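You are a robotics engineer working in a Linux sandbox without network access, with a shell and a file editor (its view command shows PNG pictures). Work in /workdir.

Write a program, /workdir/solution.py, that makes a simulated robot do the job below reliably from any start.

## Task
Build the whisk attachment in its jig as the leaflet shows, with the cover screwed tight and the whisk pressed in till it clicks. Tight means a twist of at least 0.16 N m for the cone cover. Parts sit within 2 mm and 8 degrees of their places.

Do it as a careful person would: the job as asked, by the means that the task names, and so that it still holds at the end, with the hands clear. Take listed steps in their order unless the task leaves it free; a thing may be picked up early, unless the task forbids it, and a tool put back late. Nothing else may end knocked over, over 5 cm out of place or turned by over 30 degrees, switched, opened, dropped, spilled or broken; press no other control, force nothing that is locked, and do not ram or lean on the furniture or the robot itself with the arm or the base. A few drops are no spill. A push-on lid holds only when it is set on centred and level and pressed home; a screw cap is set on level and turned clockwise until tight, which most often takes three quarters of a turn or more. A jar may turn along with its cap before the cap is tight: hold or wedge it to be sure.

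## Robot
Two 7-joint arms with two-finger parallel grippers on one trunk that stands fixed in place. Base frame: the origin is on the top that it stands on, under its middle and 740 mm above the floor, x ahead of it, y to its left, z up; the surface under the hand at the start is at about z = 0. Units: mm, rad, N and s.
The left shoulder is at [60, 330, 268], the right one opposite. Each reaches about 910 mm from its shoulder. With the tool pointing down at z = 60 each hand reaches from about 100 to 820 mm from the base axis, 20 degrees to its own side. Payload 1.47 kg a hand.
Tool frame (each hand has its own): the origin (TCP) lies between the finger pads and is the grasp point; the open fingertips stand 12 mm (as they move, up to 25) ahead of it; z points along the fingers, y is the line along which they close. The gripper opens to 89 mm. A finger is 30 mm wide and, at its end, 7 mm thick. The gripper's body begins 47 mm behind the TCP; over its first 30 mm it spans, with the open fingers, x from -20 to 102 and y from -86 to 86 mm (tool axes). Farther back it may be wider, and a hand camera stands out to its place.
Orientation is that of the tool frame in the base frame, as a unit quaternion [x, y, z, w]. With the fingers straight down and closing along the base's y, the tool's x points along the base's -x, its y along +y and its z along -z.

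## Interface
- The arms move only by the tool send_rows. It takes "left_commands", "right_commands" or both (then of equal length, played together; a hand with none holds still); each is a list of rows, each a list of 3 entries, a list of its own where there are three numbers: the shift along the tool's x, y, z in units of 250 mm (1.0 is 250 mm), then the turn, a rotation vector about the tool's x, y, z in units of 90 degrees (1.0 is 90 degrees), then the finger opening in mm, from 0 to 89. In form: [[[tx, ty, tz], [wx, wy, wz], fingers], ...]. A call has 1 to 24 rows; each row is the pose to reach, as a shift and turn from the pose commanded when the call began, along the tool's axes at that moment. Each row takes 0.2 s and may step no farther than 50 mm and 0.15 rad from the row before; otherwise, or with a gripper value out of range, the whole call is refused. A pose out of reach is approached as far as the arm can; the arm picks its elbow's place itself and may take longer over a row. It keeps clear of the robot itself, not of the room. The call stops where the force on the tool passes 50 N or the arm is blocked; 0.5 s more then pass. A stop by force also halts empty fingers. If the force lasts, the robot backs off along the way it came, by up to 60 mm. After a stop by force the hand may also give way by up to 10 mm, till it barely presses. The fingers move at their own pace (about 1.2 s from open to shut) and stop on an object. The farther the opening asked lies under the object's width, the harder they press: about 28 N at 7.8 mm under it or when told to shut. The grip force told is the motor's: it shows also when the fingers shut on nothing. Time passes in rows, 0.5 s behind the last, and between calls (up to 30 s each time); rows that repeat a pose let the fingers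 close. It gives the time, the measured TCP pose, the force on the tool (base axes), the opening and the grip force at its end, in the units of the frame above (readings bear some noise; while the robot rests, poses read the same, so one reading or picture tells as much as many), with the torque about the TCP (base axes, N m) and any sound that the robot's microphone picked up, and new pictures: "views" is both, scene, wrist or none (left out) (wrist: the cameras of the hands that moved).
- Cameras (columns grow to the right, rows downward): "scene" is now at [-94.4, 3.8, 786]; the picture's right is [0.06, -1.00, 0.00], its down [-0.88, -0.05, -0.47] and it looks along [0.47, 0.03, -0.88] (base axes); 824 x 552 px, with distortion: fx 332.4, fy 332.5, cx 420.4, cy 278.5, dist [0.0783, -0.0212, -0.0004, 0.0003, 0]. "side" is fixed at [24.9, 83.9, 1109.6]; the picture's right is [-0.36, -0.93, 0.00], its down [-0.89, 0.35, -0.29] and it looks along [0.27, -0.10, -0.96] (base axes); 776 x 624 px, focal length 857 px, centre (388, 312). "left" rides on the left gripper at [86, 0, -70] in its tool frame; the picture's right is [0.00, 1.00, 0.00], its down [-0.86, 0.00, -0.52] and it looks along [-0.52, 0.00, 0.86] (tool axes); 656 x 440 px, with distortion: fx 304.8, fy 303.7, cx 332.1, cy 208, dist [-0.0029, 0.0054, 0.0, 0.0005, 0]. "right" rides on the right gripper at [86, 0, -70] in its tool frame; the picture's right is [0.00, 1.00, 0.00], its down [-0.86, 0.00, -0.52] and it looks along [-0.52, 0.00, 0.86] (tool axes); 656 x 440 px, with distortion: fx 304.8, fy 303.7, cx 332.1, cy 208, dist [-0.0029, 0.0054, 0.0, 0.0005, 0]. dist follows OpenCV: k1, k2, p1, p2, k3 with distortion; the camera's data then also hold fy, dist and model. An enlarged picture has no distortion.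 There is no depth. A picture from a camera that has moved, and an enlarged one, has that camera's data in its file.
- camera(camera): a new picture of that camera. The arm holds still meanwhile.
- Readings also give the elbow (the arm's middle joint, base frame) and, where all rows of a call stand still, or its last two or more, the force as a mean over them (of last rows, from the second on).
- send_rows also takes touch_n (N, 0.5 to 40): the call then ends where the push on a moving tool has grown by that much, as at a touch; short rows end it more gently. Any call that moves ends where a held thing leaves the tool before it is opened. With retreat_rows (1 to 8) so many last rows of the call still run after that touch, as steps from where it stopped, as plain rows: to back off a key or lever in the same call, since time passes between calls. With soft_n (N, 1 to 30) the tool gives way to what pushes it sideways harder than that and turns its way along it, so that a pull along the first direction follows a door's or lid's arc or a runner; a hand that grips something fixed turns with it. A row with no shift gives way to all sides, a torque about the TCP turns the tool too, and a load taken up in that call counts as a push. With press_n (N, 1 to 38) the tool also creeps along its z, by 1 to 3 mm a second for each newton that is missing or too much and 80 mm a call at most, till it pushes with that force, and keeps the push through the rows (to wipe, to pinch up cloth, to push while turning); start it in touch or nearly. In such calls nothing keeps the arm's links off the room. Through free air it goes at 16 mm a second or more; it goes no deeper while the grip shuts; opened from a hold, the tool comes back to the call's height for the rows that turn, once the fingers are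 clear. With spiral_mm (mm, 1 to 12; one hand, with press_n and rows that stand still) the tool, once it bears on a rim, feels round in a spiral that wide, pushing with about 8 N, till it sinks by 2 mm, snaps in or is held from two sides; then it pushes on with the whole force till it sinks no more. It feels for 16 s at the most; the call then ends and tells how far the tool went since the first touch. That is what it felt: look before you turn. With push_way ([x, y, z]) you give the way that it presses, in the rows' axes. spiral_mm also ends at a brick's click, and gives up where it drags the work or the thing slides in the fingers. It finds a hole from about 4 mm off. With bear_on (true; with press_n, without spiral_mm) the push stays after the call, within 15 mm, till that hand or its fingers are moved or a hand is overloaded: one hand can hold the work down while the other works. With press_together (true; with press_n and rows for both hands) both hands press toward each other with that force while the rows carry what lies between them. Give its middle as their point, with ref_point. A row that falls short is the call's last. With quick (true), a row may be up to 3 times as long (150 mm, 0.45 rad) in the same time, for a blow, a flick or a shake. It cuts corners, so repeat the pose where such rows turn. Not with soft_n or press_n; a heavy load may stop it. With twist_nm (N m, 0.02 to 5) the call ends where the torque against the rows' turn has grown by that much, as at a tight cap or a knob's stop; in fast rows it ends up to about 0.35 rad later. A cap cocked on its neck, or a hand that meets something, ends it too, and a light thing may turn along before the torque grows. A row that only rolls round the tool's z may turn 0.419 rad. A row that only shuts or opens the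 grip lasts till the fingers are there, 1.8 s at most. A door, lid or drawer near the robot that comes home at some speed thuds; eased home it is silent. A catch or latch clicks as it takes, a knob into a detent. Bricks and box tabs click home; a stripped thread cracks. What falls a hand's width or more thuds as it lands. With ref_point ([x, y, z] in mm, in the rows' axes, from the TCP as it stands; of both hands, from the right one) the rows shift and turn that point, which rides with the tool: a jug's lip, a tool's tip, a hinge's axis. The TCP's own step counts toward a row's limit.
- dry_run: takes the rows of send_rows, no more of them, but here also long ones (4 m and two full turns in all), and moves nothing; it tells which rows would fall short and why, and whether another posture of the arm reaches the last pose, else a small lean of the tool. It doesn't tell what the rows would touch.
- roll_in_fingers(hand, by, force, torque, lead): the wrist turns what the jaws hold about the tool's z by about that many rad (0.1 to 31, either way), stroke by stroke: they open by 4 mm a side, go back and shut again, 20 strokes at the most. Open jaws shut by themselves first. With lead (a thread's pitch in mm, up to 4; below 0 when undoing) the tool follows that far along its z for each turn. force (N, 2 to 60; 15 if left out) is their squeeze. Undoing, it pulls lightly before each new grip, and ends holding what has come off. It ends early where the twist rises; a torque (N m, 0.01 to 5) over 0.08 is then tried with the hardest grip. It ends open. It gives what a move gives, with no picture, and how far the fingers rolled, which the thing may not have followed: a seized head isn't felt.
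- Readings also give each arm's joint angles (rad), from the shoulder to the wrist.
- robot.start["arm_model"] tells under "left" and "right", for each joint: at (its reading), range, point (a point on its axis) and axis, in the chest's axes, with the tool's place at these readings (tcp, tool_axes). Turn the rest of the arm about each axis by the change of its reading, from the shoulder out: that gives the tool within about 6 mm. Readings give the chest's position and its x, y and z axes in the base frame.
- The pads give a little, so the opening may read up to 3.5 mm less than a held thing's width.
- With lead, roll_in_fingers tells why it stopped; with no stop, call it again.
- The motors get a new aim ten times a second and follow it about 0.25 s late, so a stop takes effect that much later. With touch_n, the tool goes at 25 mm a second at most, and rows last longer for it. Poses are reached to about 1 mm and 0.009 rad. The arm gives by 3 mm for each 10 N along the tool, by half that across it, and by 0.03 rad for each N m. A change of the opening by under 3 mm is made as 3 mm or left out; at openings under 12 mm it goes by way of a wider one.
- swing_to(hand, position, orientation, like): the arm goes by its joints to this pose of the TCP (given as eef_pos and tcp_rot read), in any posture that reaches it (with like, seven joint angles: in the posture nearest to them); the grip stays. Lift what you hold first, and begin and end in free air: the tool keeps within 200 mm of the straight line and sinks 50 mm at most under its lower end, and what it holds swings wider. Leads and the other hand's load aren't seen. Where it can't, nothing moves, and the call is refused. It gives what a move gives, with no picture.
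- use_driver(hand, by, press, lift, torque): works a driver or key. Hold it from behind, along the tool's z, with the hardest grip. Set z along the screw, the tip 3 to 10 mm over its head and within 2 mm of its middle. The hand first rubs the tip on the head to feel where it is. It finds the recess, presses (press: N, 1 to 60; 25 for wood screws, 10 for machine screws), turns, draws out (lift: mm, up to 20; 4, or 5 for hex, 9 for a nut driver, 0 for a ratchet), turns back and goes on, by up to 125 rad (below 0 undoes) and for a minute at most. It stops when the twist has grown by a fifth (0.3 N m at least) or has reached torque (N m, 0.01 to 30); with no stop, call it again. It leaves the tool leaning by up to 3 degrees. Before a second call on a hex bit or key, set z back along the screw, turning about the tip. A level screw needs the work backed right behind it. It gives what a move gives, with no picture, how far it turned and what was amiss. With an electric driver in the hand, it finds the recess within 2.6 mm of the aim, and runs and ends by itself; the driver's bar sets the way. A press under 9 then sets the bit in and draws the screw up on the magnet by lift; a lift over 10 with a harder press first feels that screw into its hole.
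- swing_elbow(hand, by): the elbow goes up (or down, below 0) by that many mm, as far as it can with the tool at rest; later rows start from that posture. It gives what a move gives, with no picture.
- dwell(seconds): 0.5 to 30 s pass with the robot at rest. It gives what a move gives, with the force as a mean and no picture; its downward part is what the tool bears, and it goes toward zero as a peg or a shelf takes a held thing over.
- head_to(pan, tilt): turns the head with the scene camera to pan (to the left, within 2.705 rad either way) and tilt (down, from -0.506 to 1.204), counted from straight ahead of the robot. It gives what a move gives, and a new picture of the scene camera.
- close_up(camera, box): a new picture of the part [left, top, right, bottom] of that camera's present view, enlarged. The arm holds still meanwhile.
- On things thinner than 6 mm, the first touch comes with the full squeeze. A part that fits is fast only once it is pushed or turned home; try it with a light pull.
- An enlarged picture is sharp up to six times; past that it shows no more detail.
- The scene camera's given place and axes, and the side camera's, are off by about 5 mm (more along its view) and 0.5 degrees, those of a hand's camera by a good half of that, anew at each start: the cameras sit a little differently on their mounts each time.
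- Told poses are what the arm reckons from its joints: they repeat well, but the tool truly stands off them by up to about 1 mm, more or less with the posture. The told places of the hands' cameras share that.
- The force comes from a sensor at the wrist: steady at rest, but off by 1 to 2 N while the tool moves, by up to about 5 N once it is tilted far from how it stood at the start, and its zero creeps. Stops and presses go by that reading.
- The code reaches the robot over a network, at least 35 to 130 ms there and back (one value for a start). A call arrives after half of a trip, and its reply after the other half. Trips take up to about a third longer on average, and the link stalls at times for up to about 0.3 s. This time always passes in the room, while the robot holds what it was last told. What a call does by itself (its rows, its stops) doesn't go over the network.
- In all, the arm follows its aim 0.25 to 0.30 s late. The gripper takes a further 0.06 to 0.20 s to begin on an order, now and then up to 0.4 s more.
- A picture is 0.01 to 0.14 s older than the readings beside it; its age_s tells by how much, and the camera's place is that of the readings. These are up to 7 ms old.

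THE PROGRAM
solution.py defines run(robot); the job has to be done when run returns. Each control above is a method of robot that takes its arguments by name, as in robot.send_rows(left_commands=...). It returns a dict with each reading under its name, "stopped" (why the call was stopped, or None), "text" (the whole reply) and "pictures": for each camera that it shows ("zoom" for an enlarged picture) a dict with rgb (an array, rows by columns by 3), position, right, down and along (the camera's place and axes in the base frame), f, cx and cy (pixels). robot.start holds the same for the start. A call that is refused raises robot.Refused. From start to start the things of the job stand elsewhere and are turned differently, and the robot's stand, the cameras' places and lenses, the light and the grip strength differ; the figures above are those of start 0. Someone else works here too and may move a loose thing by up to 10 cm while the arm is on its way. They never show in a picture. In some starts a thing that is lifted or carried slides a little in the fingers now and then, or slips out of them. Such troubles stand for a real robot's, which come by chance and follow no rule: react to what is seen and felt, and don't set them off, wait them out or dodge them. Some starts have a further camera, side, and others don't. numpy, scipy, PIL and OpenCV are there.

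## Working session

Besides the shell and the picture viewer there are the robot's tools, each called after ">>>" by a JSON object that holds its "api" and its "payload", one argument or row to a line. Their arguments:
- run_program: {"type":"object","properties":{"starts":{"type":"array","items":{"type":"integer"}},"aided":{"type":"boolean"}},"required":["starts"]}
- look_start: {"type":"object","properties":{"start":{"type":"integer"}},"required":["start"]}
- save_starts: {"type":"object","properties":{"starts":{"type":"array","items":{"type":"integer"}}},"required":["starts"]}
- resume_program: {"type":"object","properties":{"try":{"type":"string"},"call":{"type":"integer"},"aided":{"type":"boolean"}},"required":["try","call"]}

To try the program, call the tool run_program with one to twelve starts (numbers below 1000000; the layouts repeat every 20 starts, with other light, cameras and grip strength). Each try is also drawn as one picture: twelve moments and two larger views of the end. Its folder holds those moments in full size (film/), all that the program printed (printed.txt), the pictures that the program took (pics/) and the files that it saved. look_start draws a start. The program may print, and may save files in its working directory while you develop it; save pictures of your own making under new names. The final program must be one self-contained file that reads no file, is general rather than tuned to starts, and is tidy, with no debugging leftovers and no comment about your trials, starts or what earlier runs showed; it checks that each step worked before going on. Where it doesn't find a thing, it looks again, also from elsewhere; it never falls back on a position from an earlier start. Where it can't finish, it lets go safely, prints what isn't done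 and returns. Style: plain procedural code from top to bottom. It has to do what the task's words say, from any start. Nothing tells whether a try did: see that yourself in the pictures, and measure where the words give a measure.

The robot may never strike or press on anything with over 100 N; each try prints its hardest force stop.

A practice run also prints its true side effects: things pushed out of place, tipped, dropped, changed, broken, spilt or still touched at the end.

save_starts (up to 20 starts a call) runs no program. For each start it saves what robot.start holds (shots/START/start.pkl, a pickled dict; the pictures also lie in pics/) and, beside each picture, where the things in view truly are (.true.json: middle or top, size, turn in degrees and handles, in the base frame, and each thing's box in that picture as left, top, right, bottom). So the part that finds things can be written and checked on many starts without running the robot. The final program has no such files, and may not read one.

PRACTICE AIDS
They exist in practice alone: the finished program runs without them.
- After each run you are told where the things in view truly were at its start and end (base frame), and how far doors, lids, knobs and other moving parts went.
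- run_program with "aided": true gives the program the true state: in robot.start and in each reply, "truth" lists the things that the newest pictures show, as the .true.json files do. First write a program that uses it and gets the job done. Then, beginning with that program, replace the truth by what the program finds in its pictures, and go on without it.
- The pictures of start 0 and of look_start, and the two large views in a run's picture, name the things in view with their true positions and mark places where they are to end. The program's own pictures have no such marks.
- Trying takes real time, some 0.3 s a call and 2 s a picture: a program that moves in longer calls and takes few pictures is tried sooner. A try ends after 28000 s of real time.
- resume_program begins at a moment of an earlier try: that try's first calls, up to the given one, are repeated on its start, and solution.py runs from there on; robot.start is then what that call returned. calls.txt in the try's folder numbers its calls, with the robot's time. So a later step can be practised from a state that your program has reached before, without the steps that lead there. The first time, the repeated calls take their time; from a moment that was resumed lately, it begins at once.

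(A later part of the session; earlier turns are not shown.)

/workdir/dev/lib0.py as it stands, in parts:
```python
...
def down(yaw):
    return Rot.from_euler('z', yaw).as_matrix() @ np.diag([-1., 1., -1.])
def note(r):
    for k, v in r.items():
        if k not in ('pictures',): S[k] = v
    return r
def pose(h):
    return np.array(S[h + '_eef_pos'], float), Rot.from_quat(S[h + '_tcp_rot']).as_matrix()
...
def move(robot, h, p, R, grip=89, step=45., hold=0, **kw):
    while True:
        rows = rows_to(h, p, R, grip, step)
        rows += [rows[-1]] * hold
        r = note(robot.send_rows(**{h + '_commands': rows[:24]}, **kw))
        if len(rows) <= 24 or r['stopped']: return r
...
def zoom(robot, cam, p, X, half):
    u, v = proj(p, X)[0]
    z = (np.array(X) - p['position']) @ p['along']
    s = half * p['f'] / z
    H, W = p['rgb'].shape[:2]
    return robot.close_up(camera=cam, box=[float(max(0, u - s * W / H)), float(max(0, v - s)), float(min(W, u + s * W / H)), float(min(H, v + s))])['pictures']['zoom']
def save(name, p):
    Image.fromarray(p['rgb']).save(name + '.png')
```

View /workdir/tmp/a.png

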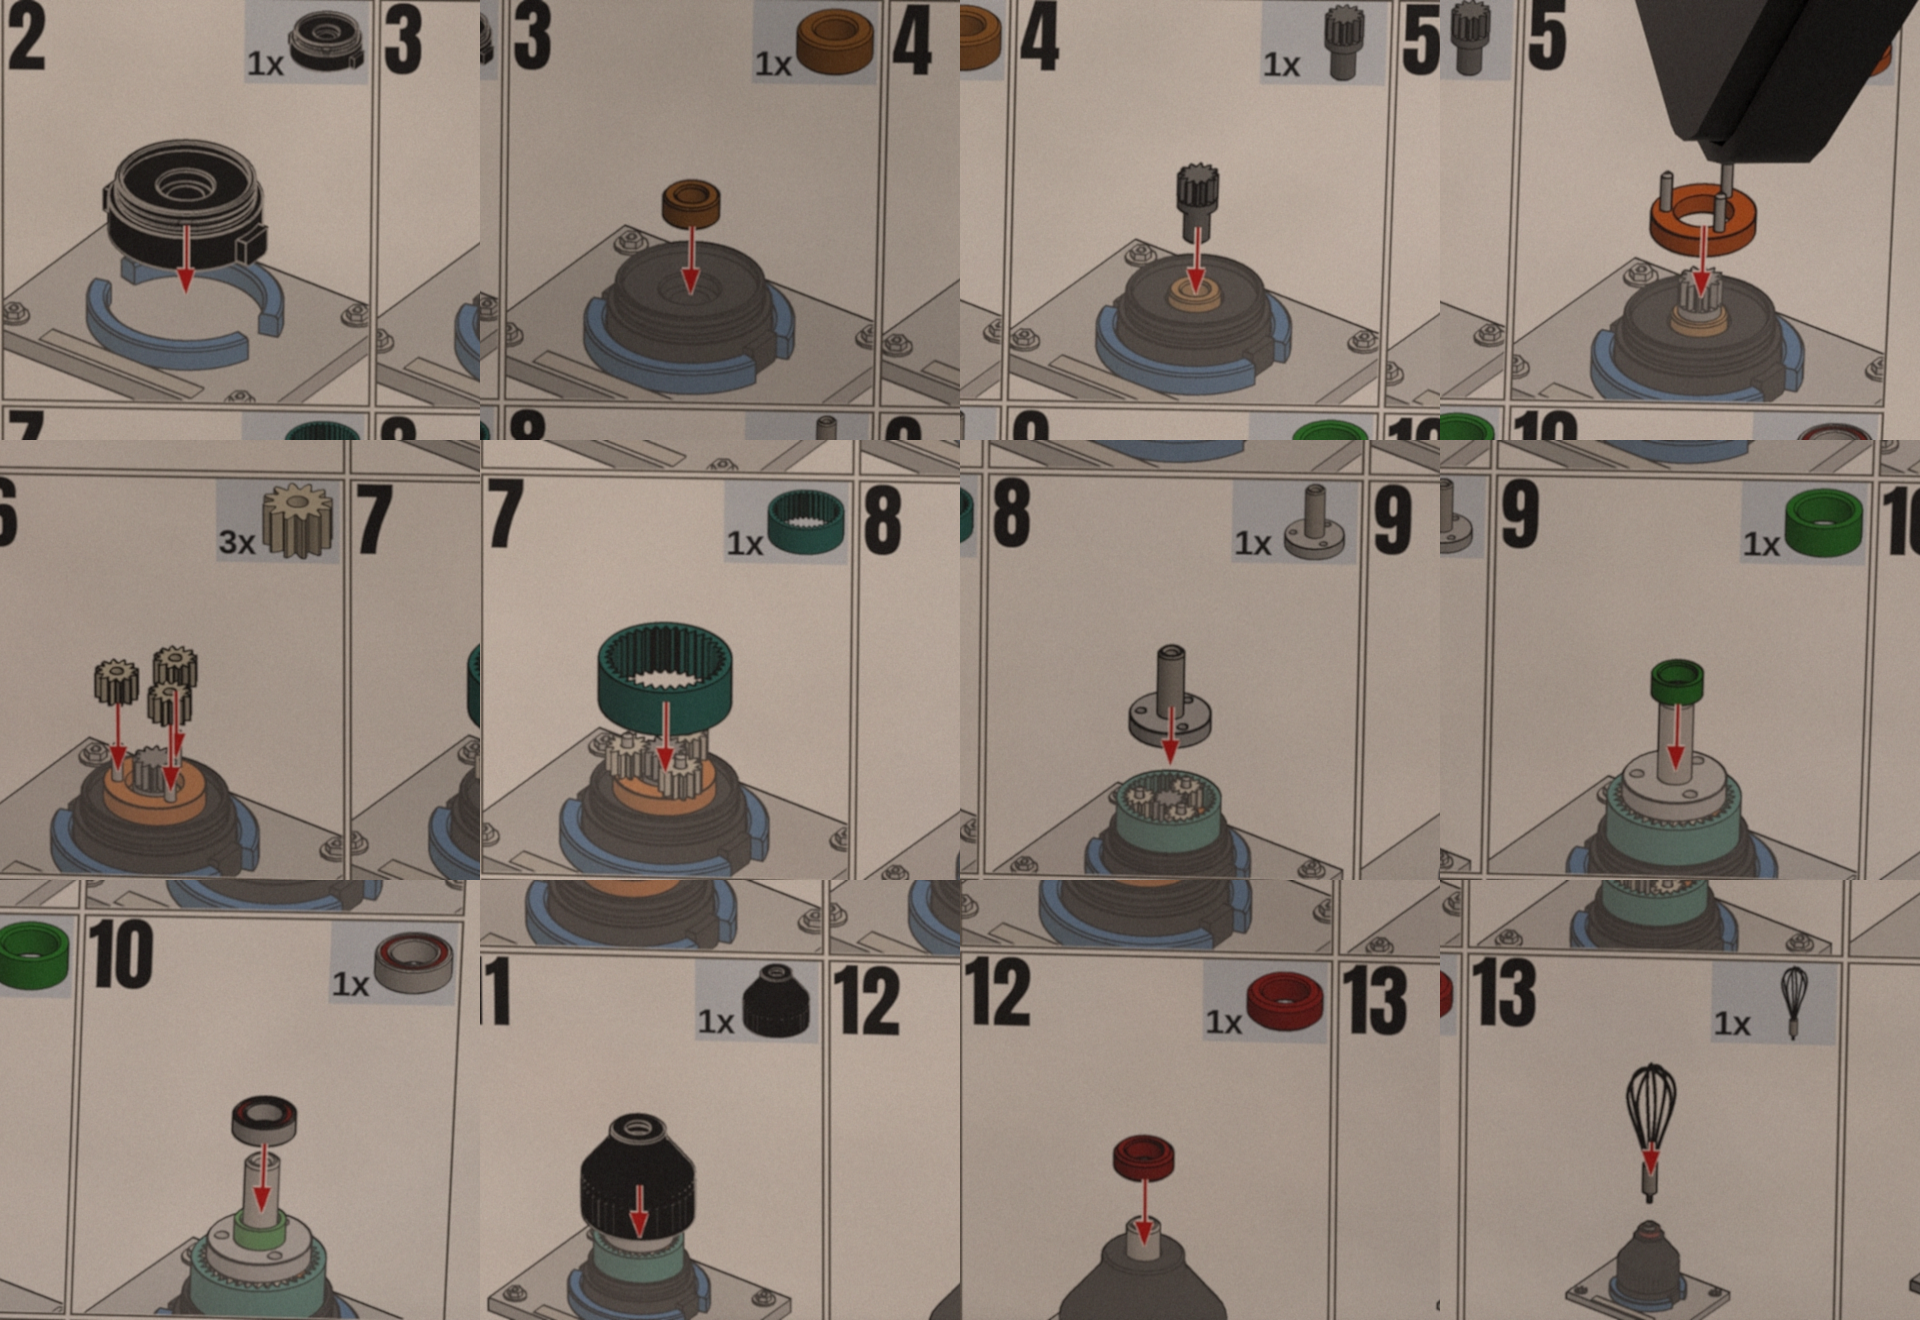

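View /workdir/tmp/b.png

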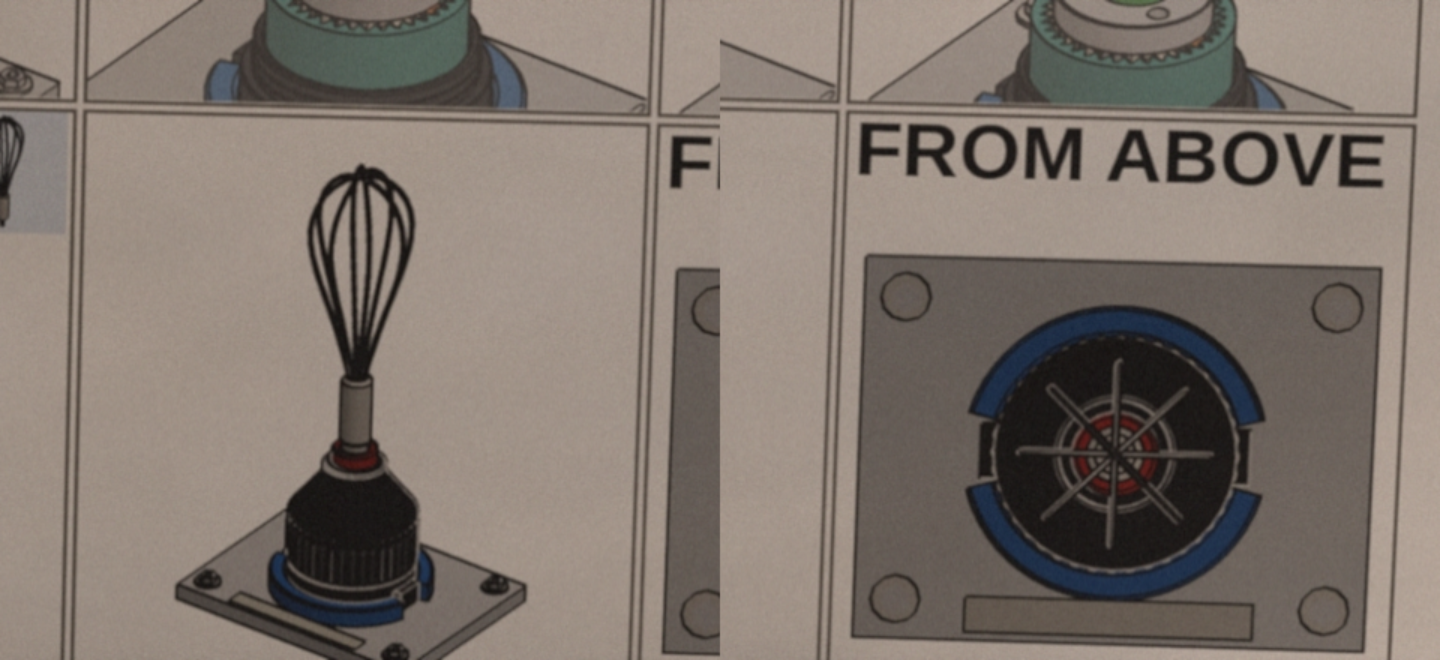

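```bash
cd /workdir; cat > dev/e2.py <<'E'
def run(robot):
    note(robot.start)
    T=robot.start['truth']
    print(T)
    T=[dict(name=t['name'],c=np.array(t['centre'])) for t in (T['things'] if isinstance(T,dict) else T)]
    T.append(dict(name='jig',c=np.array([380,-50,8.])))
    move(robot,'left',[360,420,320],down(0))
    P={}
    for h in ('right','left'):
        if h=='left': move(robot,'right',[360,-420,320],down(0))
        for i,t in enumerate(T):
            if t['name']=='leaflet': continue
            if (t['c'][1]>60) != (h=='left'): continue
            c=t['c']
            dz=60 if t['name'] not in('balloon whisk','whisk holder','jig') else 110
            r=move(robot,h,[c[0]-20,c[1],c[2]*2+dz],down(0),views='wrist')
            p=r['pictures'][h]
            half={'balloon whisk':70,'whisk holder':50,'jig':65,'cone cover':45,'gearbox cup':40}.get(t['name'],28)
            z=zoom(robot,h,p,c,half)
            n=t['name'].replace(' ','_')+str(i)
            save(n,z); P[n]=(p,z,r.get('truth'))
    pickle.dump(P,open('P.pkl','wb'))
E
cat dev/lib0.py dev/e2.py > solution.py
```

```text
(no output)
```

>>> {"api": "run_program", "payload": {
  "starts": [0],
  "aided": true
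}}

```text
start 0: the program ran to its end; ended at 43 s after 34 calls; force stops 0; side effects: none; picture: runs/006_start0/film.png
truly, at the start (base frame, mm): gearbox cup middle [160.0, -28.0, 12.0], turned -45.0 degrees; wide bush middle [462.0, 75.0, 4.0], turned -163.0 degrees; sun pinion middle [327.0, -235.0, 15.0], turned -82.0 degrees; planet carrier middle [359.0, 106.0, 11.0], turned -119.0 degrees; planet gear middle [468.0, -50.0, 5.0], turned -40.0 degrees; planet gear middle [296.0, -136.0, 5.0], turned 113.0 degrees; planet gear middle [281.0, 22.0, 5.0], turned 93.0 degrees; ring gear middle [319.0, 199.0, 9.0], turned -178.0 degrees; output spindle middle [414.0, -417.0, 20.0], turned -125.0 degrees; spacer middle [372.0, -224.0, 4.0], turned 25.0 degrees; spindle bearing middle [235.0, -124.0, 4.0], turned -3.0 degrees; cone cover middle [225.0, 302.0, 26.0], turned -8.0 degrees; splash seal middle [335.0, 258.0, 4.0], turned -2.0 degrees; balloon whisk middle [539.0, -338.0, 16.0], turned 64.0 degrees; whisk holder middle [450.0, -250.0, 8.0], turned -90.0 degrees; leaflet middle [626.0, -1.0, 133.0], turned -92.0 degrees
truly, at the end (base frame, mm): gearbox cup middle [160.0, -28.0, 12.0], turned -45.0 degrees; wide bush middle [462.0, 75.0, 4.0], turned -163.0 degrees; sun pinion middle [327.0, -235.0, 15.0], turned -82.0 degrees; planet carrier middle [359.0, 106.0, 11.0], turned -119.0 degrees; planet gear middle [468.0, -50.0, 5.0], turned -40.0 degrees; planet gear middle [296.0, -136.0, 5.0], turned 113.0 degrees; planet gear middle [281.0, 22.0, 5.0], turned 93.0 degrees; ring gear middle [319.0, 199.0, 9.0], turned -178.0 degrees; output spindle middle [414.0, -417.0, 20.0], turned -125.0 degrees; spacer middle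 [372.0, -224.0, 4.0], turned 25.0 degrees; spindle bearing middle [235.0, -124.0, 4.0], turned -3.0 degrees; cone cover middle [225.0, 302.0, 26.0], turned -8.0 degrees; splash seal middle [335.0, 258.0, 4.0], turned -2.0 degrees; balloon whisk middle [539.0, -338.0, 16.0], turned 64.0 degrees; whisk holder middle [450.0, -250.0, 8.0], turned -90.0 degrees; leaflet middle [626.0, -1.0, 133.0], turned -92.0 degrees
[{'name': 'gearbox cup', 'centre': [160.0, -28.0, 12.0], 'size': [65.0, 58.0, 24.0], 'yaw': -45.0, 'tilt': 0, 'foot_top_z': [0.0, 24.0]}, {'name': 'wide bush', 'centre': [462.0, 75.0, 4.0], 'size': [20.0, 20.0, 9.0], 'yaw': -163.0, 'tilt': 0, 'foot_top_z': [0.0, 9.0]}, {'name': 'sun pinion', 'centre': [327.0, -235.0, 15.0], 'size': [15.0, 15.0, 29.0], 'yaw': -82.0, 'tilt': 0, 'foot_top_z': [0.0, 29.0]}, {'name': 'planet carrier', 'centre': [359.0, 106.0, 11.0], 'size': [37.0, 37.0, 23.0], 'yaw': -119.0, 'tilt': 0, 'foot_top_z': [0.0, 23.0]}, {'name': 'planet gear', 'centre': [468.0, -50.0, 5.0], 'size': [13.0, 13.0, 10.0], 'yaw': -40.0, 'tilt': 0, 'foot_top_z': [0.0, 10.0]}, {'name': 'planet gear', 'centre': [296.0, -136.0, 5.0], 'size': [13.0, 13.0, 10.0], 'yaw': 113.0, 'tilt': 0, 'foot_top_z': [0.0, 10.0]}, {'name': 'planet gear', 'centre': [281.0, 22.0, 5.0], 'size': [13.0, 13.0, 10.0], 'yaw': 93.0, 'tilt': 0, 'foot_top_z': [0.0, 10.0]}, {'name': 'ring gear', 'centre': [319.0, 199.0, 9.0], 'size': [46.0, 47.0, 18.0], 'yaw': -178.0, 'tilt': 0, 'foot_top_z': [0.0, 18.0]}, {'name': 'output spindle', 'centre': [414.0, -417.0, 20.0], 'size': [37.0, 37.0, 41.0], 'yaw': -125.0, 'tilt': 0, 'foot_top_z': [0.0, 41.0]}, {'name': 'spacer', 'centre': [372.0, -224.0, 4.0], 'size': [18.0, 18.0, 8.0], 'yaw': 25.0, 'tilt': 0, 'foot_top_z': [0.0, 8.0]}, {'name': 'spindle bearing',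 'centre': [235.0, -124.0, 4.0], 'size': [22.0, 22.0, 8.0], 'yaw': -3.0, 'tilt': 0, 'foot_top_z': [0.0, 8.0]}, {'name': 'cone cover', 'centre': [225.0, 302.0, 26.0], 'size': [59.0, 59.0, 52.0], 'yaw': -8.0, 'tilt': 0, 'foot_top_z': [0.0, 52.0]}, {'name': 'splash seal', 'centre': [335.0, 258.0, 4.0], 'size': [21.0, 21.0, 8.0], 'yaw': -2.0, 'tilt': 0, 'foot_top_z': [0.0, 8.0]}, {'name': 'balloon whisk', 'centre': [539.0, -338.0, 16.0], 'size': [47.0, 47.0, 159.0], 'yaw': 64.0, 'tilt': 82, 'foot_top_z': [-18.0, 51.0]}, {'name': 'whisk holder', 'centre': [450.0, -250.0, 8.0], 'size': [130.0, 60.0, 16.0], 'yaw': -90.0, 'tilt': 0, 'foot_top_z': [0.0, 16.0]}, {'name': 'leaflet', 'centre': [626.0, -1.0, 133.0], 'size': [420.0, 193.0, 265.0], 'yaw': -92.0, 'tilt': 0, 'foot_top_z': [0.0, 265.0]}]
```

```bash
cd /workdir; python3 -c "
import cv2,numpy as np,glob
fs=sorted(f for f in glob.glob('runs/006_start0/*.png') if 'film' not in f)
ims=[]
for f in fs:
    i=cv2.resize(cv2.rotate(cv2.imread(f),cv2.ROTATE_180),(640,430))
    cv2.putText(i,f.split('/')[-1],(5,20),0,0.7,(0,255,255),2); ims.append(i)
while len(ims)<18: ims.append(ims[0]*0)
cv2.imwrite('tmp/a.png',np.vstack([np.hstack(ims[k:k+3]) for k in (0,3,6)]))
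cv2.imwrite('tmp/b.png',np.vstack([np.hstack(ims[k:k+3]) for k in (9,12,15)]))
"
```

```text
(no output)
```

View /workdir/tmp/a.png

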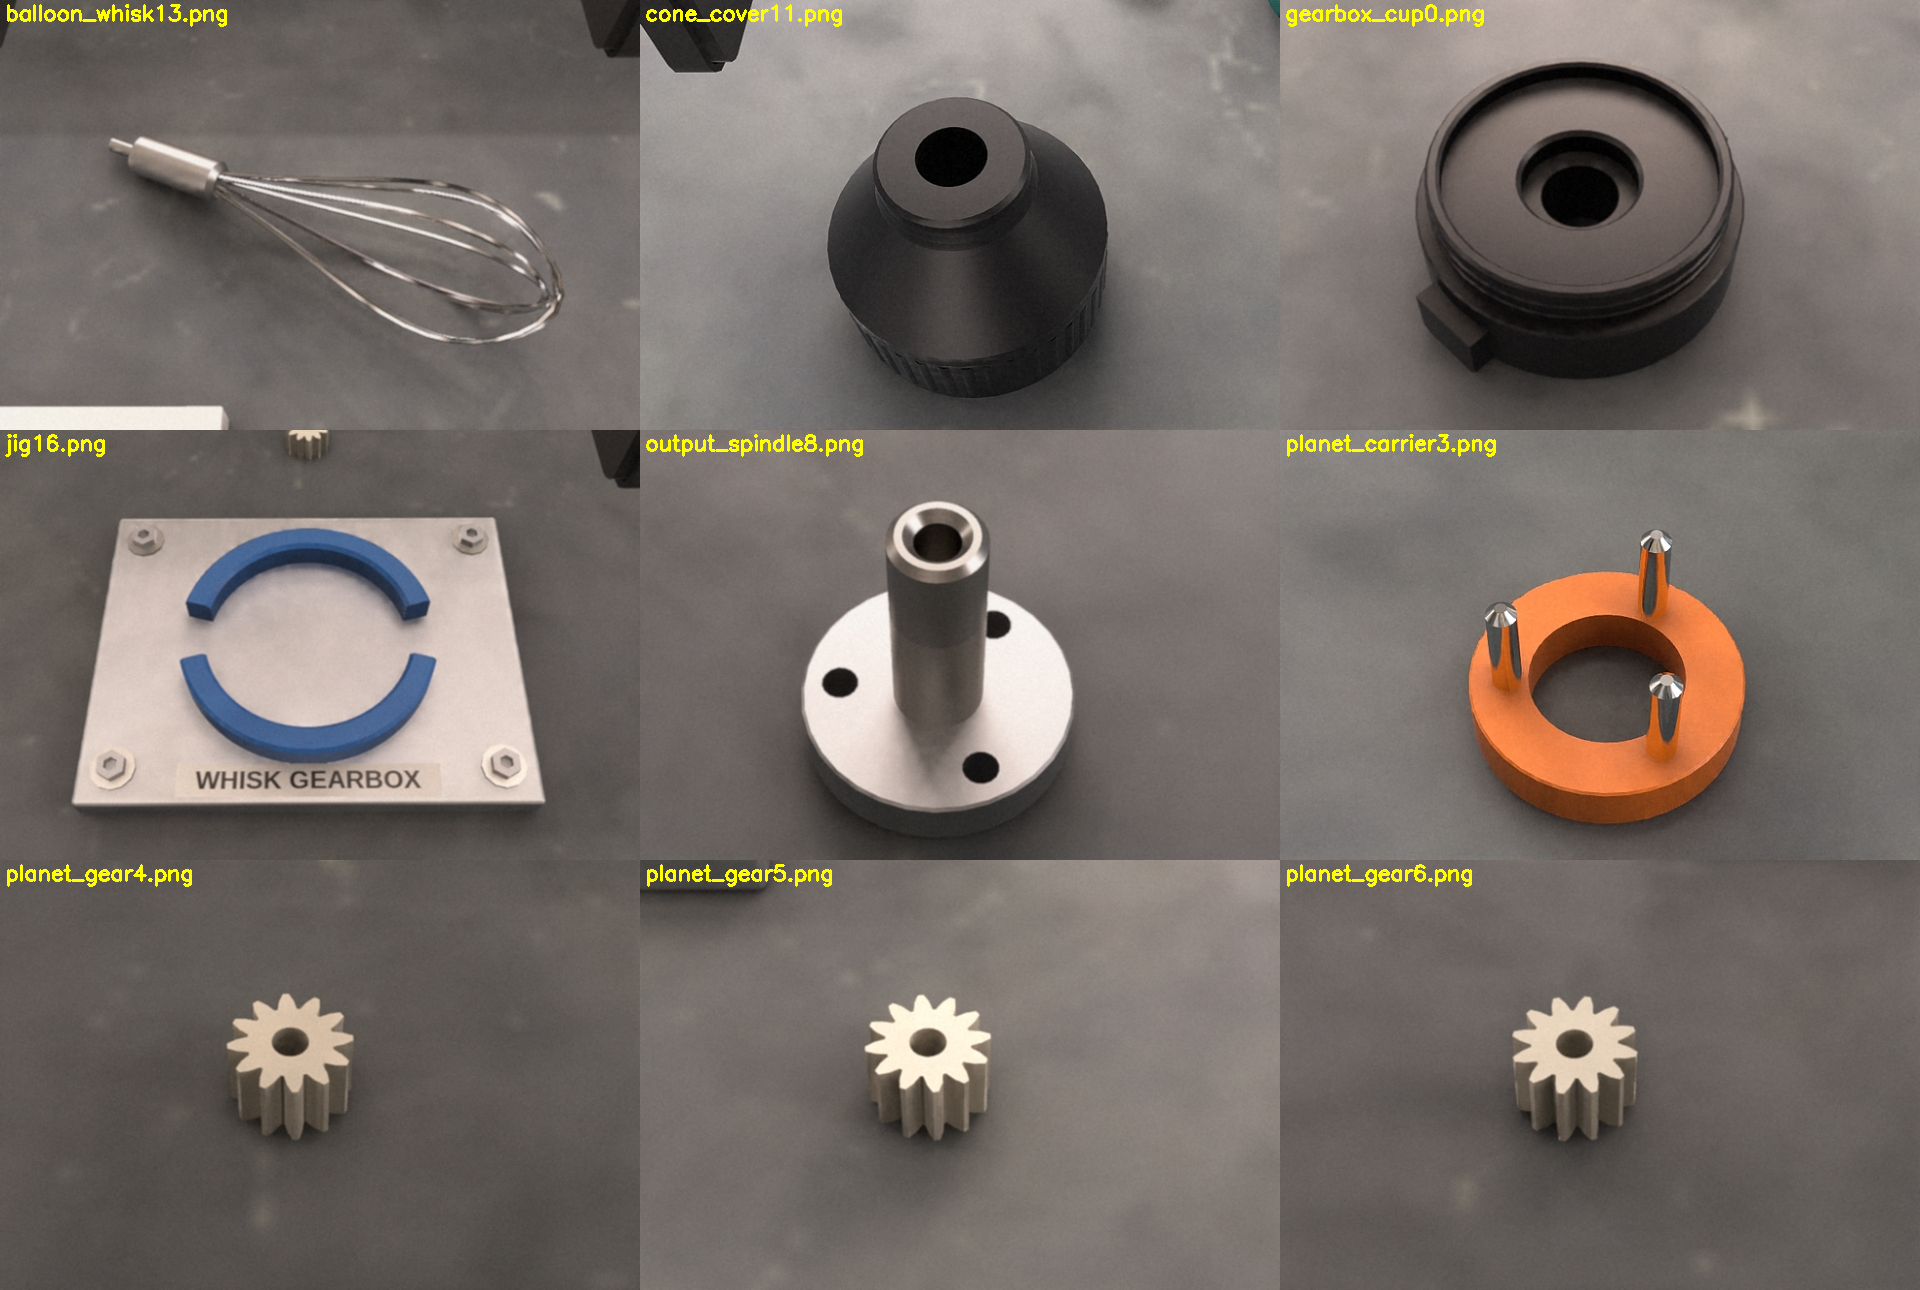

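View /workdir/tmp/b.png

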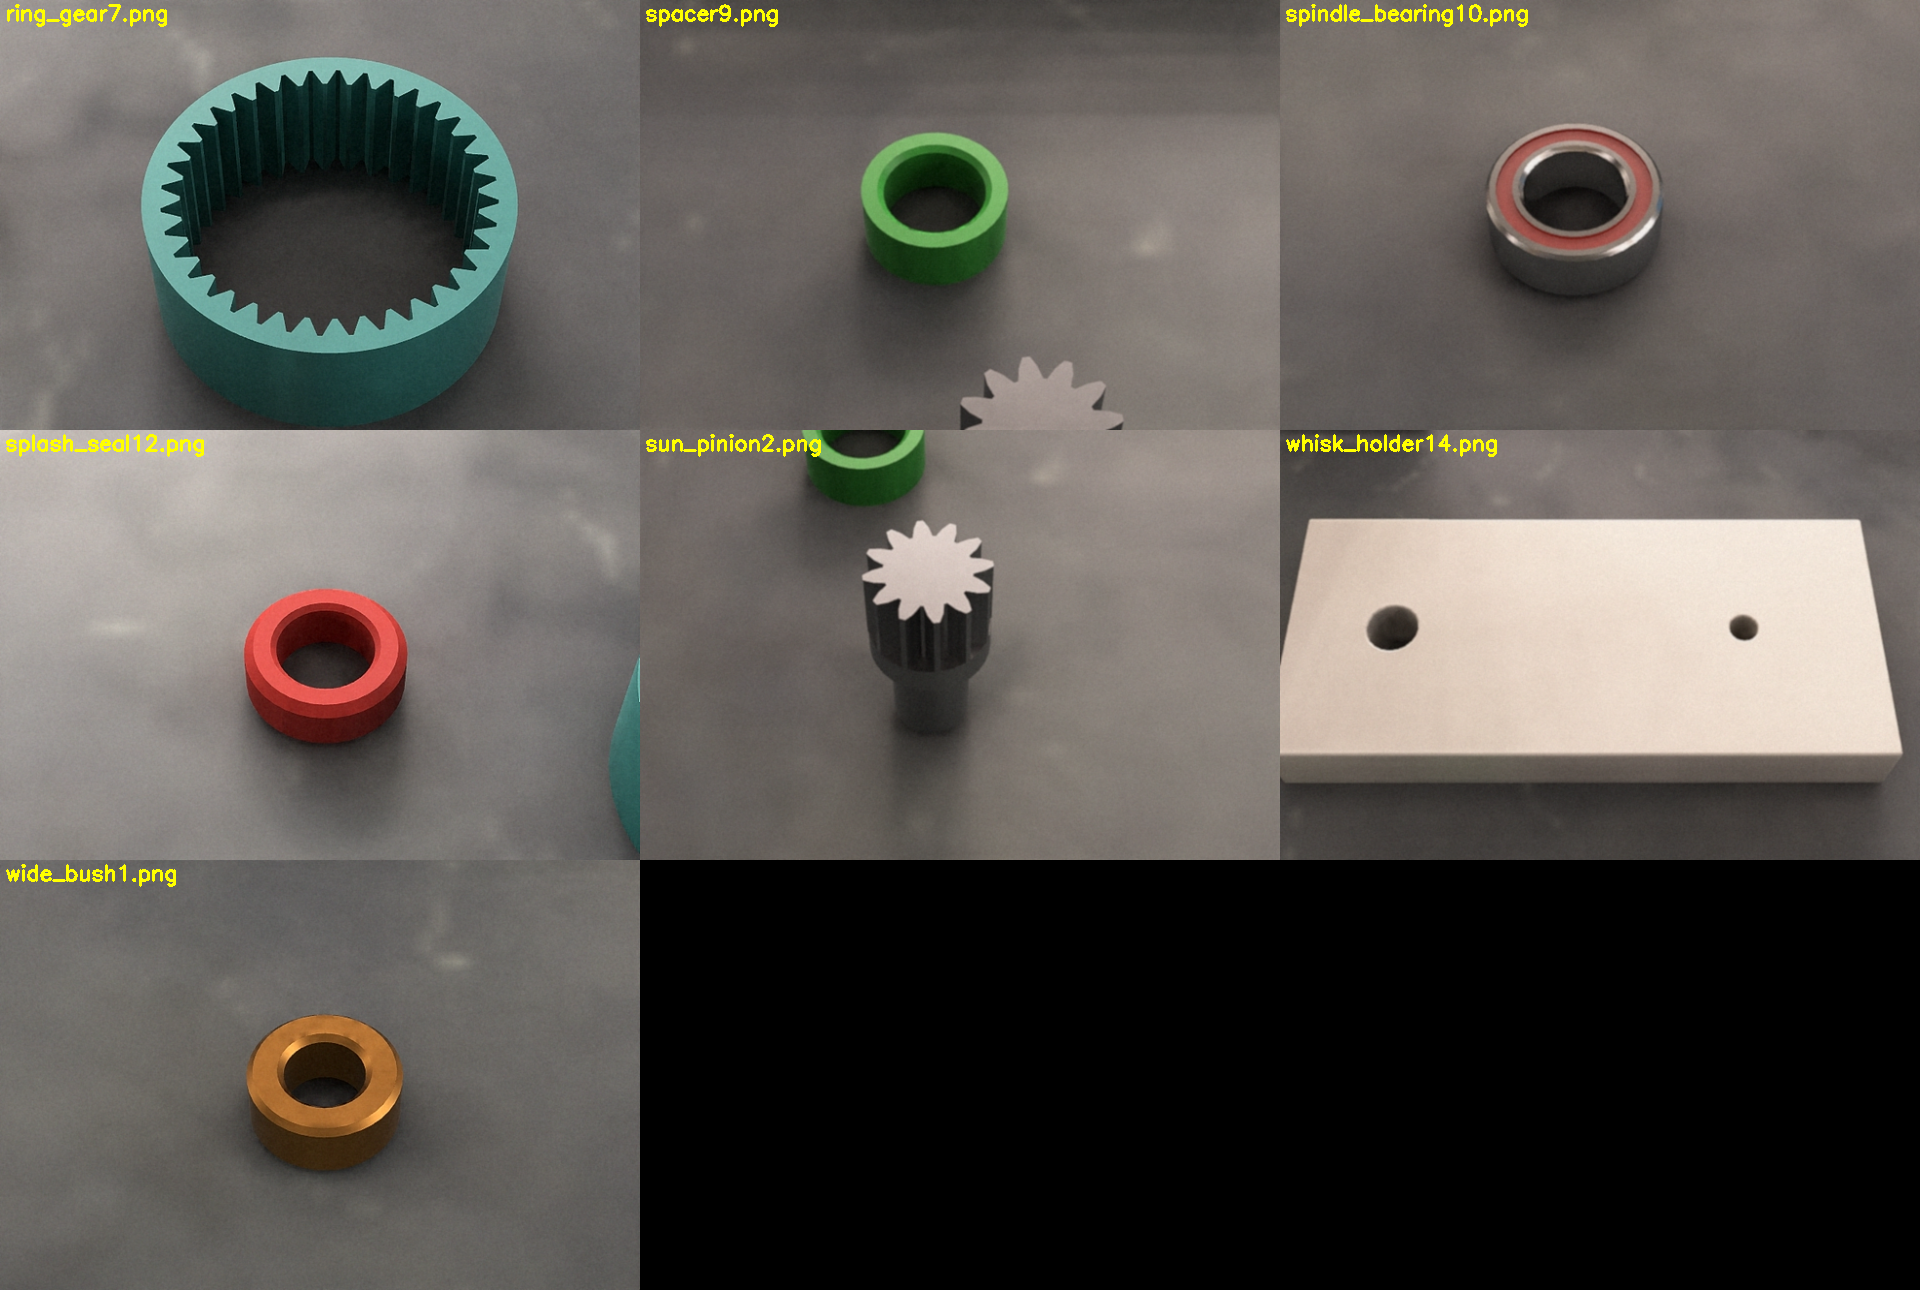

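```bash
cd /workdir; cat > dev/e3.py <<'E'
def run(robot):
    note(robot.start)
    move(robot,'left',[360,420,320],down(0))
    h='right'
    def show(tag,r):
        p,R=pose(h)
        print(tag,r['time_s'],p,np.round(np.degrees(Rot.from_matrix(R@down(0).T).as_rotvec()),2),r[h+'_wrist_force'],r[h+'_width'],r['stopped'])
    for w in (89,70,59,46,37,28,20,13,0):
        r=move(robot,h,[250,-220,40],down(0),grip=w,hold=6); show('at',r)
        r=note(robot.send_rows(right_commands=[[[0,0,(8+i*1.5)/250],[0,0,0],w] for i in range(1,24)],touch_n=3)); show('touch',r)
        if w in(89,): print(r['text'], list(r))
        r=note(robot.dwell(seconds=0.5)); show('dwell',r)
        r=note(robot.send_rows(right_commands=[[[0,0,-20/250],[0,0,0],w]])); show('up20',r)
        r=note(robot.dwell(seconds=0.5)); show('dwell',r)
    r=robot.dry_run(right_commands=[[[0,0,0],[0,0,-2],89],[[2,0,0],[0,0,-2],89]]); print(r['text'],[k for k in r if k not in S])
    P=[]
    J=np.array([380,-50,8.])
    for yaw,off,z in ((0,30,90),(1.0,30,90),(2.0,30,90),(-0.9,30,90),(0,0,160),(0,70,60)):
        R=down(yaw)
        r=move(robot,h,J-R[:,0]*off+[0,0,z],R,hold=2,views='wrist'); show('cal',r)
        p=r['pictures'][h]
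        z=zoom(robot,h,p,J,65)
        P.append((dict(S),p,z))
    for w in (89,40,13):
        r=move(robot,h,J+[0,0,60],down(0),grip=w,hold=6,views='wrist')
        P.append((dict(S),r['pictures'][h],None)); save(f'fing{w}',r['pictures'][h])
    pickle.dump(P,open('P.pkl','wb'))
E
cat dev/lib0.py dev/e3.py > solution.py
```

```text
(no output)
```

>>> {"api": "run_program", "payload": {
  "starts": [0]
}}

```text
start 0: the program ran to its end; ended at 94 s after 62 calls; force stops 0; side effects: none; picture: runs/007_start0/film.png
truly, at the start (base frame, mm): gearbox cup middle [160.0, -28.0, 12.0], turned -45.0 degrees; wide bush middle [462.0, 75.0, 4.0], turned -163.0 degrees; sun pinion middle [327.0, -235.0, 15.0], turned -82.0 degrees; planet carrier middle [359.0, 106.0, 11.0], turned -119.0 degrees; planet gear middle [468.0, -50.0, 5.0], turned -40.0 degrees; planet gear middle [296.0, -136.0, 5.0], turned 113.0 degrees; planet gear middle [281.0, 22.0, 5.0], turned 93.0 degrees; ring gear middle [319.0, 199.0, 9.0], turned -178.0 degrees; output spindle middle [414.0, -417.0, 20.0], turned -125.0 degrees; spacer middle [372.0, -224.0, 4.0], turned 25.0 degrees; spindle bearing middle [235.0, -124.0, 4.0], turned -3.0 degrees; cone cover middle [225.0, 302.0, 26.0], turned -8.0 degrees; splash seal middle [335.0, 258.0, 4.0], turned -2.0 degrees; balloon whisk middle [539.0, -338.0, 16.0], turned 64.0 degrees; whisk holder middle [450.0, -250.0, 8.0], turned -90.0 degrees; leaflet middle [626.0, -1.0, 133.0], turned -92.0 degrees
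truly, at the end (base frame, mm): gearbox cup middle [160.0, -28.0, 12.0], turned -45.0 degrees; wide bush middle [462.0, 75.0, 4.0], turned -163.0 degrees; sun pinion middle [327.0, -235.0, 15.0], turned -82.0 degrees; planet carrier middle [359.0, 106.0, 11.0], turned -119.0 degrees; planet gear middle [468.0, -50.0, 5.0], turned -40.0 degrees; planet gear middle [296.0, -136.0, 5.0], turned 113.0 degrees; planet gear middle [281.0, 22.0, 5.0], turned 93.0 degrees; ring gear middle [319.0, 199.0, 9.0], turned -178.0 degrees; output spindle middle [414.0, -417.0, 20.0], turned -125.0 degrees; spacer middle [372.0, -224.0, 4.0], turned 25.0 degrees; spindle bearing middle [235.0, -124.0, 4.0], turned -3.0 degrees; cone cover middle [225.0, 302.0, 26.0], turned -8.0 degrees; splash seal middle [335.0, 258.0, 4.0], turned -2.0 degrees; balloon whisk middle [539.0, -338.0, 16.0], turned 64.0 degrees; whisk holder middle [450.0, -250.0, 8.0], turned -90.0 degrees; leaflet middle [626.0, -1.0, 133.0], turned -92.0 degrees
the row's line, as far along as the tool got
dwell 48.1 [ 250.2 -220.1   25. ] [0. 0. 0.] [-0.1, -0.1, 0.4] 28.1 None
up20 48.9 [ 249.7 -220.3   45.3] [0. 0. 0.] [-0.2, -0.2, -0.1] 28.1 None
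dwell 50.0 [ 249.9 -220.2   45.1] [0. 0. 0.] [-0.2, -0.1, -0.1] 28.1 None
at 52.0 [ 250.  -220.1   40.2] [0. 0. 0.] [-0.1, -0.1, 0.0] 20.1 None
touch 54.0 [ 250.6 -219.6   25.2] [0. 0. 0.] [-0.3, -0.1, -0.1] 20.1 stopped in row 6 (right hand): the force on the tool changed by as much as was asked; the commanded pose now lies on the row's line, as far along as the tool got
dwell 55.1 [ 250.5 -219.6   25.2] [0. 0. 0.] [-0.3, -0.2, -0.1] 20.1 None
up20 55.9 [ 249.7 -219.7   45.4] [0. 0. 0.] [-0.2, 0.2, 0.1] 20.1 None
dwell 57.0 [ 249.6 -219.7   45.2] [0. 0. 0.] [-0.4, 0.1, -0.1] 20.1 None
at 59.0 [ 250.1 -219.7   40.1] [0. 0. 0.] [0.0, -0.3, -0.1] 12.9 None
touch 61.1 [ 250.5 -220.2   25.2] [0. 0. 0.] [-0.2, -0.1, 0.5] 12.9 stopped in row 6 (right hand): the force on the tool changed by as much as was asked; the commanded pose now lies on the row's line, as far along as the tool got
dwell 62.1 [ 250.5 -220.2   25.2] [0. 0. 0.] [-0.3, 0.1, 0.3] 12.9 None
up20 63.0 [ 250.2 -220.3   44.9] [0. 0. 0.] [0.0, 0.3, 0.0] 12.9 None
dwell 64.0 [ 250.3 -220.3   44.7] [0.   0.11 0.  ] [-0.2, 0.2, -0.1] 12.9 None
at 66.1 [ 250.3 -220.1   40.5] [0.   0.11 0.  ] [-0.4, 0.2, 0.1] 0.0 None
touch 68.3 [ 250.5 -219.9   24.3] [0. 0. 0.] [-0.7, 0.0, 1.3] 0.0 stopped in row 7 (right hand): the force on the tool changed by as much as was asked; the commanded pose now lies on the row's line, as far along as the tool got
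dwell 69.4 [ 250.4 -219.9   24.4] [0. 0. 0.] [-0.1, 0.2, 0.0] 0.0 None
up20 70.2 [ 249.8 -220.    44.2] [0. 0. 0.] [-0.2, 0.1, 0.1] 0.0 None
dwell 71.3 [ 250.1 -219.9   44.5] [0.   0.11 0.  ] [-0.1, 0.3, 0.2] 0.0 None
right hand would fall short: row 1, 2 (row 1: joint 7 at its end (1 is at the shoulder); short by 0.0 mm and 1.78 rad; another posture of the arm reaches the last pose) ['right hand would fall short', 'pictures']
cal 73.6 [410.3 -50.1  98.1] [ 0.   -0.11 -0.23] [0.0, 0.2, -0.3] 88.9 None
cal 76.4 [395.5 -24.1  98.6] [ 0.    0.   57.49] [0.0, 0.1, 0.0] 88.9 None
cal 78.3 [380.1 -24.6  97.6] [ 0.13 -0.13 90.16] [-0.1, 0.0, -0.2] 88.9 None
cal 83.1 [398.2 -72.7  98.2] [ -0.12  -0.36 -51.18] [-0.2, 0.1, -0.2] 88.9 None
cal 85.6 [380.5 -50.4 168.3] [ 0.23  0.   -0.11] [-0.1, 0.1, -0.4] 88.9 None
cal 87.3 [449.4 -50.4  67. ] [ 0.    0.11 -0.11] [-0.1, 0.1, -0.3] 88.9 None
```

```bash
cd /workdir; cut -c1-130 runs/007_start0/printed.txt | head -62;  python3 -c "
import cv2,numpy as np,glob
ims=[cv2.imread(f'runs/007_start0/fing{w}.png') for w in (89,40,13)]
cv2.imwrite('tmp/a.png',np.hstack(ims))
"
```

```text
at 5.9 [ 249.7 -220.1   40.2] [0. 0. 0.] [0.0, 0.3, 0.2] 88.9 None
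touch 9.7 [ 249.4 -219.7   12.4] [0. 0. 0.] [0.1, -0.1, -0.2] 88.9 stopped in row 15 (right hand): the force on the tool changed b
time_s: 9.7
left_eef_pos: [360.6, 419.6, 320.2]
left_tcp_rot: [0.0, 1.0, 0.0, 0.0]
left_wrist_force: [-0.4, -0.2, 0.2]
left_wrist_torque: [0.02, -0.06, 0.0]
left_width: 88.9
left_grasp_force: 0.1
left_joint angles: [0.822, -0.869, -0.721, 2.255, -0.529, 1.607, -2.855]
left_elbow: [-49.8, 499.2, 487.0]
right_eef_pos: [249.4, -219.7, 12.4]
right_tcp_rot: [0.0, 1.0, 0.0, 0.0]
right_wrist_force: [0.1, -0.1, -0.2]
right_wrist_torque: [0.02, 0.02, 0.0]
right_width: 88.9
right_grasp_force: 0.0
right_joint angles: [0.771, -0.29, -0.377, 3.117, -0.347, 0.312, -2.4]
right_elbow: [47.0, -369.0, 563.0]
right joints allow a turn about the tool's z of: [4.189, -1.222]
chest position: [-0.1, -0.0, 268.0]
chest axes: [[1.0, 0.0, 0.0], [0.0, 1.0, 0.0], [0.0, 0.0, 1.0]]
head pan, tilt: [0.058, 1.086]
stopped in row 15 (right hand): the force on the tool changed by as much as was asked; the commanded pose now lies on the row's li
dwell 10.8 [ 249.5 -219.6   12.5] [0. 0. 0.] [0.1, 0.1, -0.1] 88.9 None
up20 11.8 [ 249.6 -219.9   32.1] [0. 0. 0.] [0.3, -0.1, -0.1] 88.9 None
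dwell 12.8 [ 249.7 -219.9   32. ] [0. 0. 0.] [0.3, 0.0, 0.1] 88.9 None
at 14.9 [ 249.5 -220.    39.5] [0. 0. 0.] [0.2, 0.0, 0.0] 69.9 None
touch 17.9 [ 250.7 -219.8   18.8] [0. 0. 0.] [0.0, 0.0, 0.8] 69.9 stopped in row 11 (right hand): the force on the tool changed by
dwell 18.9 [ 250.7 -219.9   18.8] [0. 0. 0.] [0.3, 0.3, 0.7] 69.9 None
up20 19.8 [ 249.6 -220.2   38.1] [0. 0. 0.] [0.0, -0.1, -0.1] 69.9 None
dwell 20.8 [ 249.8 -220.1   38.4] [0. 0. 0.] [0.0, 0.2, 0.2] 69.9 None
at 22.9 [ 250.5 -220.3   40.6] [0. 0. 0.] [0.0, -0.2, 0.2] 58.9 None
touch 25.4 [ 250.6 -220.3   21.2] [0. 0. 0.] [0.1, 0.0, 0.8] 58.9 stopped in row 9 (right hand): the force on the tool changed by 
dwell 26.5 [ 250.5 -220.4   21.2] [0. 0. 0.] [0.0, -0.1, 0.5] 58.9 None
up20 27.3 [ 250.  -220.2   41.1] [0.11 0.   0.  ] [-0.1, -0.2, 0.3] 58.9 None
dwell 28.4 [ 250.  -220.2   41. ] [0. 0. 0.] [-0.1, -0.3, 0.2] 58.9 None
at 30.4 [ 250.  -219.5   39.9] [0. 0. 0.] [-0.1, 0.1, 0.3] 46.0 None
touch 32.8 [ 250.2 -219.1   23.3] [0. 0. 0.] [-0.1, 0.0, 0.3] 46.0 stopped in row 8 (right hand): the force on the tool changed by
dwell 33.9 [ 250.2 -219.1   23.3] [0. 0. 0.] [-0.1, 0.0, 0.3] 46.0 None
up20 34.7 [ 250.  -219.5   43.3] [ 0.11 -0.11  0.  ] [0.0, 0.4, 0.0] 46.0 None
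dwell 35.8 [ 250.  -219.5   43.1] [0. 0. 0.] [0.0, 0.2, -0.1] 46.0 None
at 37.8 [ 250.2 -220.4   40.3] [0. 0. 0.] [-0.4, 0.0, -0.1] 36.9 None
touch 40.0 [ 250.6 -220.2   24.6] [0. 0. 0.] [-0.1, 0.0, 0.2] 36.9 stopped in row 7 (right hand): the force on the tool changed by
dwell 41.0 [ 250.6 -220.2   24.6] [0. 0. 0.] [-0.3, -0.1, 0.0] 36.9 None
up20 41.9 [ 250.3 -220.3   44.5] [0. 0. 0.] [0.2, 0.2, -0.1] 36.9 None
dwell 42.9 [ 250.3 -220.3   44.3] [0. 0. 0.] [0.0, -0.1, 0.0] 36.9 None
at 44.9 [ 249.6 -220.2   39.6] [0. 0. 0.] [-0.3, 0.0, -0.4] 28.1 None
touch 47.0 [ 250.2 -220.1   25. ] [0. 0. 0.] [-0.2, -0.1, 0.5] 28.1 stopped in row 7 (right hand): the force on the tool changed b
dwell 48.1 [ 250.2 -220.1   25. ] [0. 0. 0.] [-0.1, -0.1, 0.4] 28.1 None
up20 48.9 [ 249.7 -220.3   45.3] [0. 0. 0.] [-0.2, -0.2, -0.1] 28.1 None
dwell 50.0 [ 249.9 -220.2   45.1] [0. 0. 0.] [-0.2, -0.1, -0.1] 28.1 None
at 52.0 [ 250.  -220.1   40.2] [0. 0. 0.] [-0.1, -0.1, 0.0] 20.1 None
touch 54.0 [ 250.6 -219.6   25.2] [0. 0. 0.] [-0.3, -0.1, -0.1] 20.1 stopped in row 6 (right hand): the force on the tool changed 
dwell 55.1 [ 250.5 -219.6   25.2] [0. 0. 0.] [-0.3, -0.2, -0.1] 20.1 None
up20 55.9 [ 249.7 -219.7   45.4] [0. 0. 0.] [-0.2, 0.2, 0.1] 20.1 None
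dwell 57.0 [ 249.6 -219.7   45.2] [0. 0. 0.] [-0.4, 0.1, -0.1] 20.1 None
at 59.0 [ 250.1 -219.7   40.1] [0. 0. 0.] [0.0, -0.3, -0.1] 12.9 None
touch 61.1 [ 250.5 -220.2   25.2] [0. 0. 0.] [-0.2, -0.1, 0.5] 12.9 stopped in row 6 (right hand): the force on the tool changed b
dwell 62.1 [ 250.5 -220.2   25.2] [0. 0. 0.] [-0.3, 0.1, 0.3] 12.9 None
up20 63.0 [ 250.2 -220.3   44.9] [0. 0. 0.] [0.0, 0.3, 0.0] 12.9 None
dwell 64.0 [ 250.3 -220.3   44.7] [0.   0.11 0.  ] [-0.2, 0.2, -0.1] 12.9 None
```

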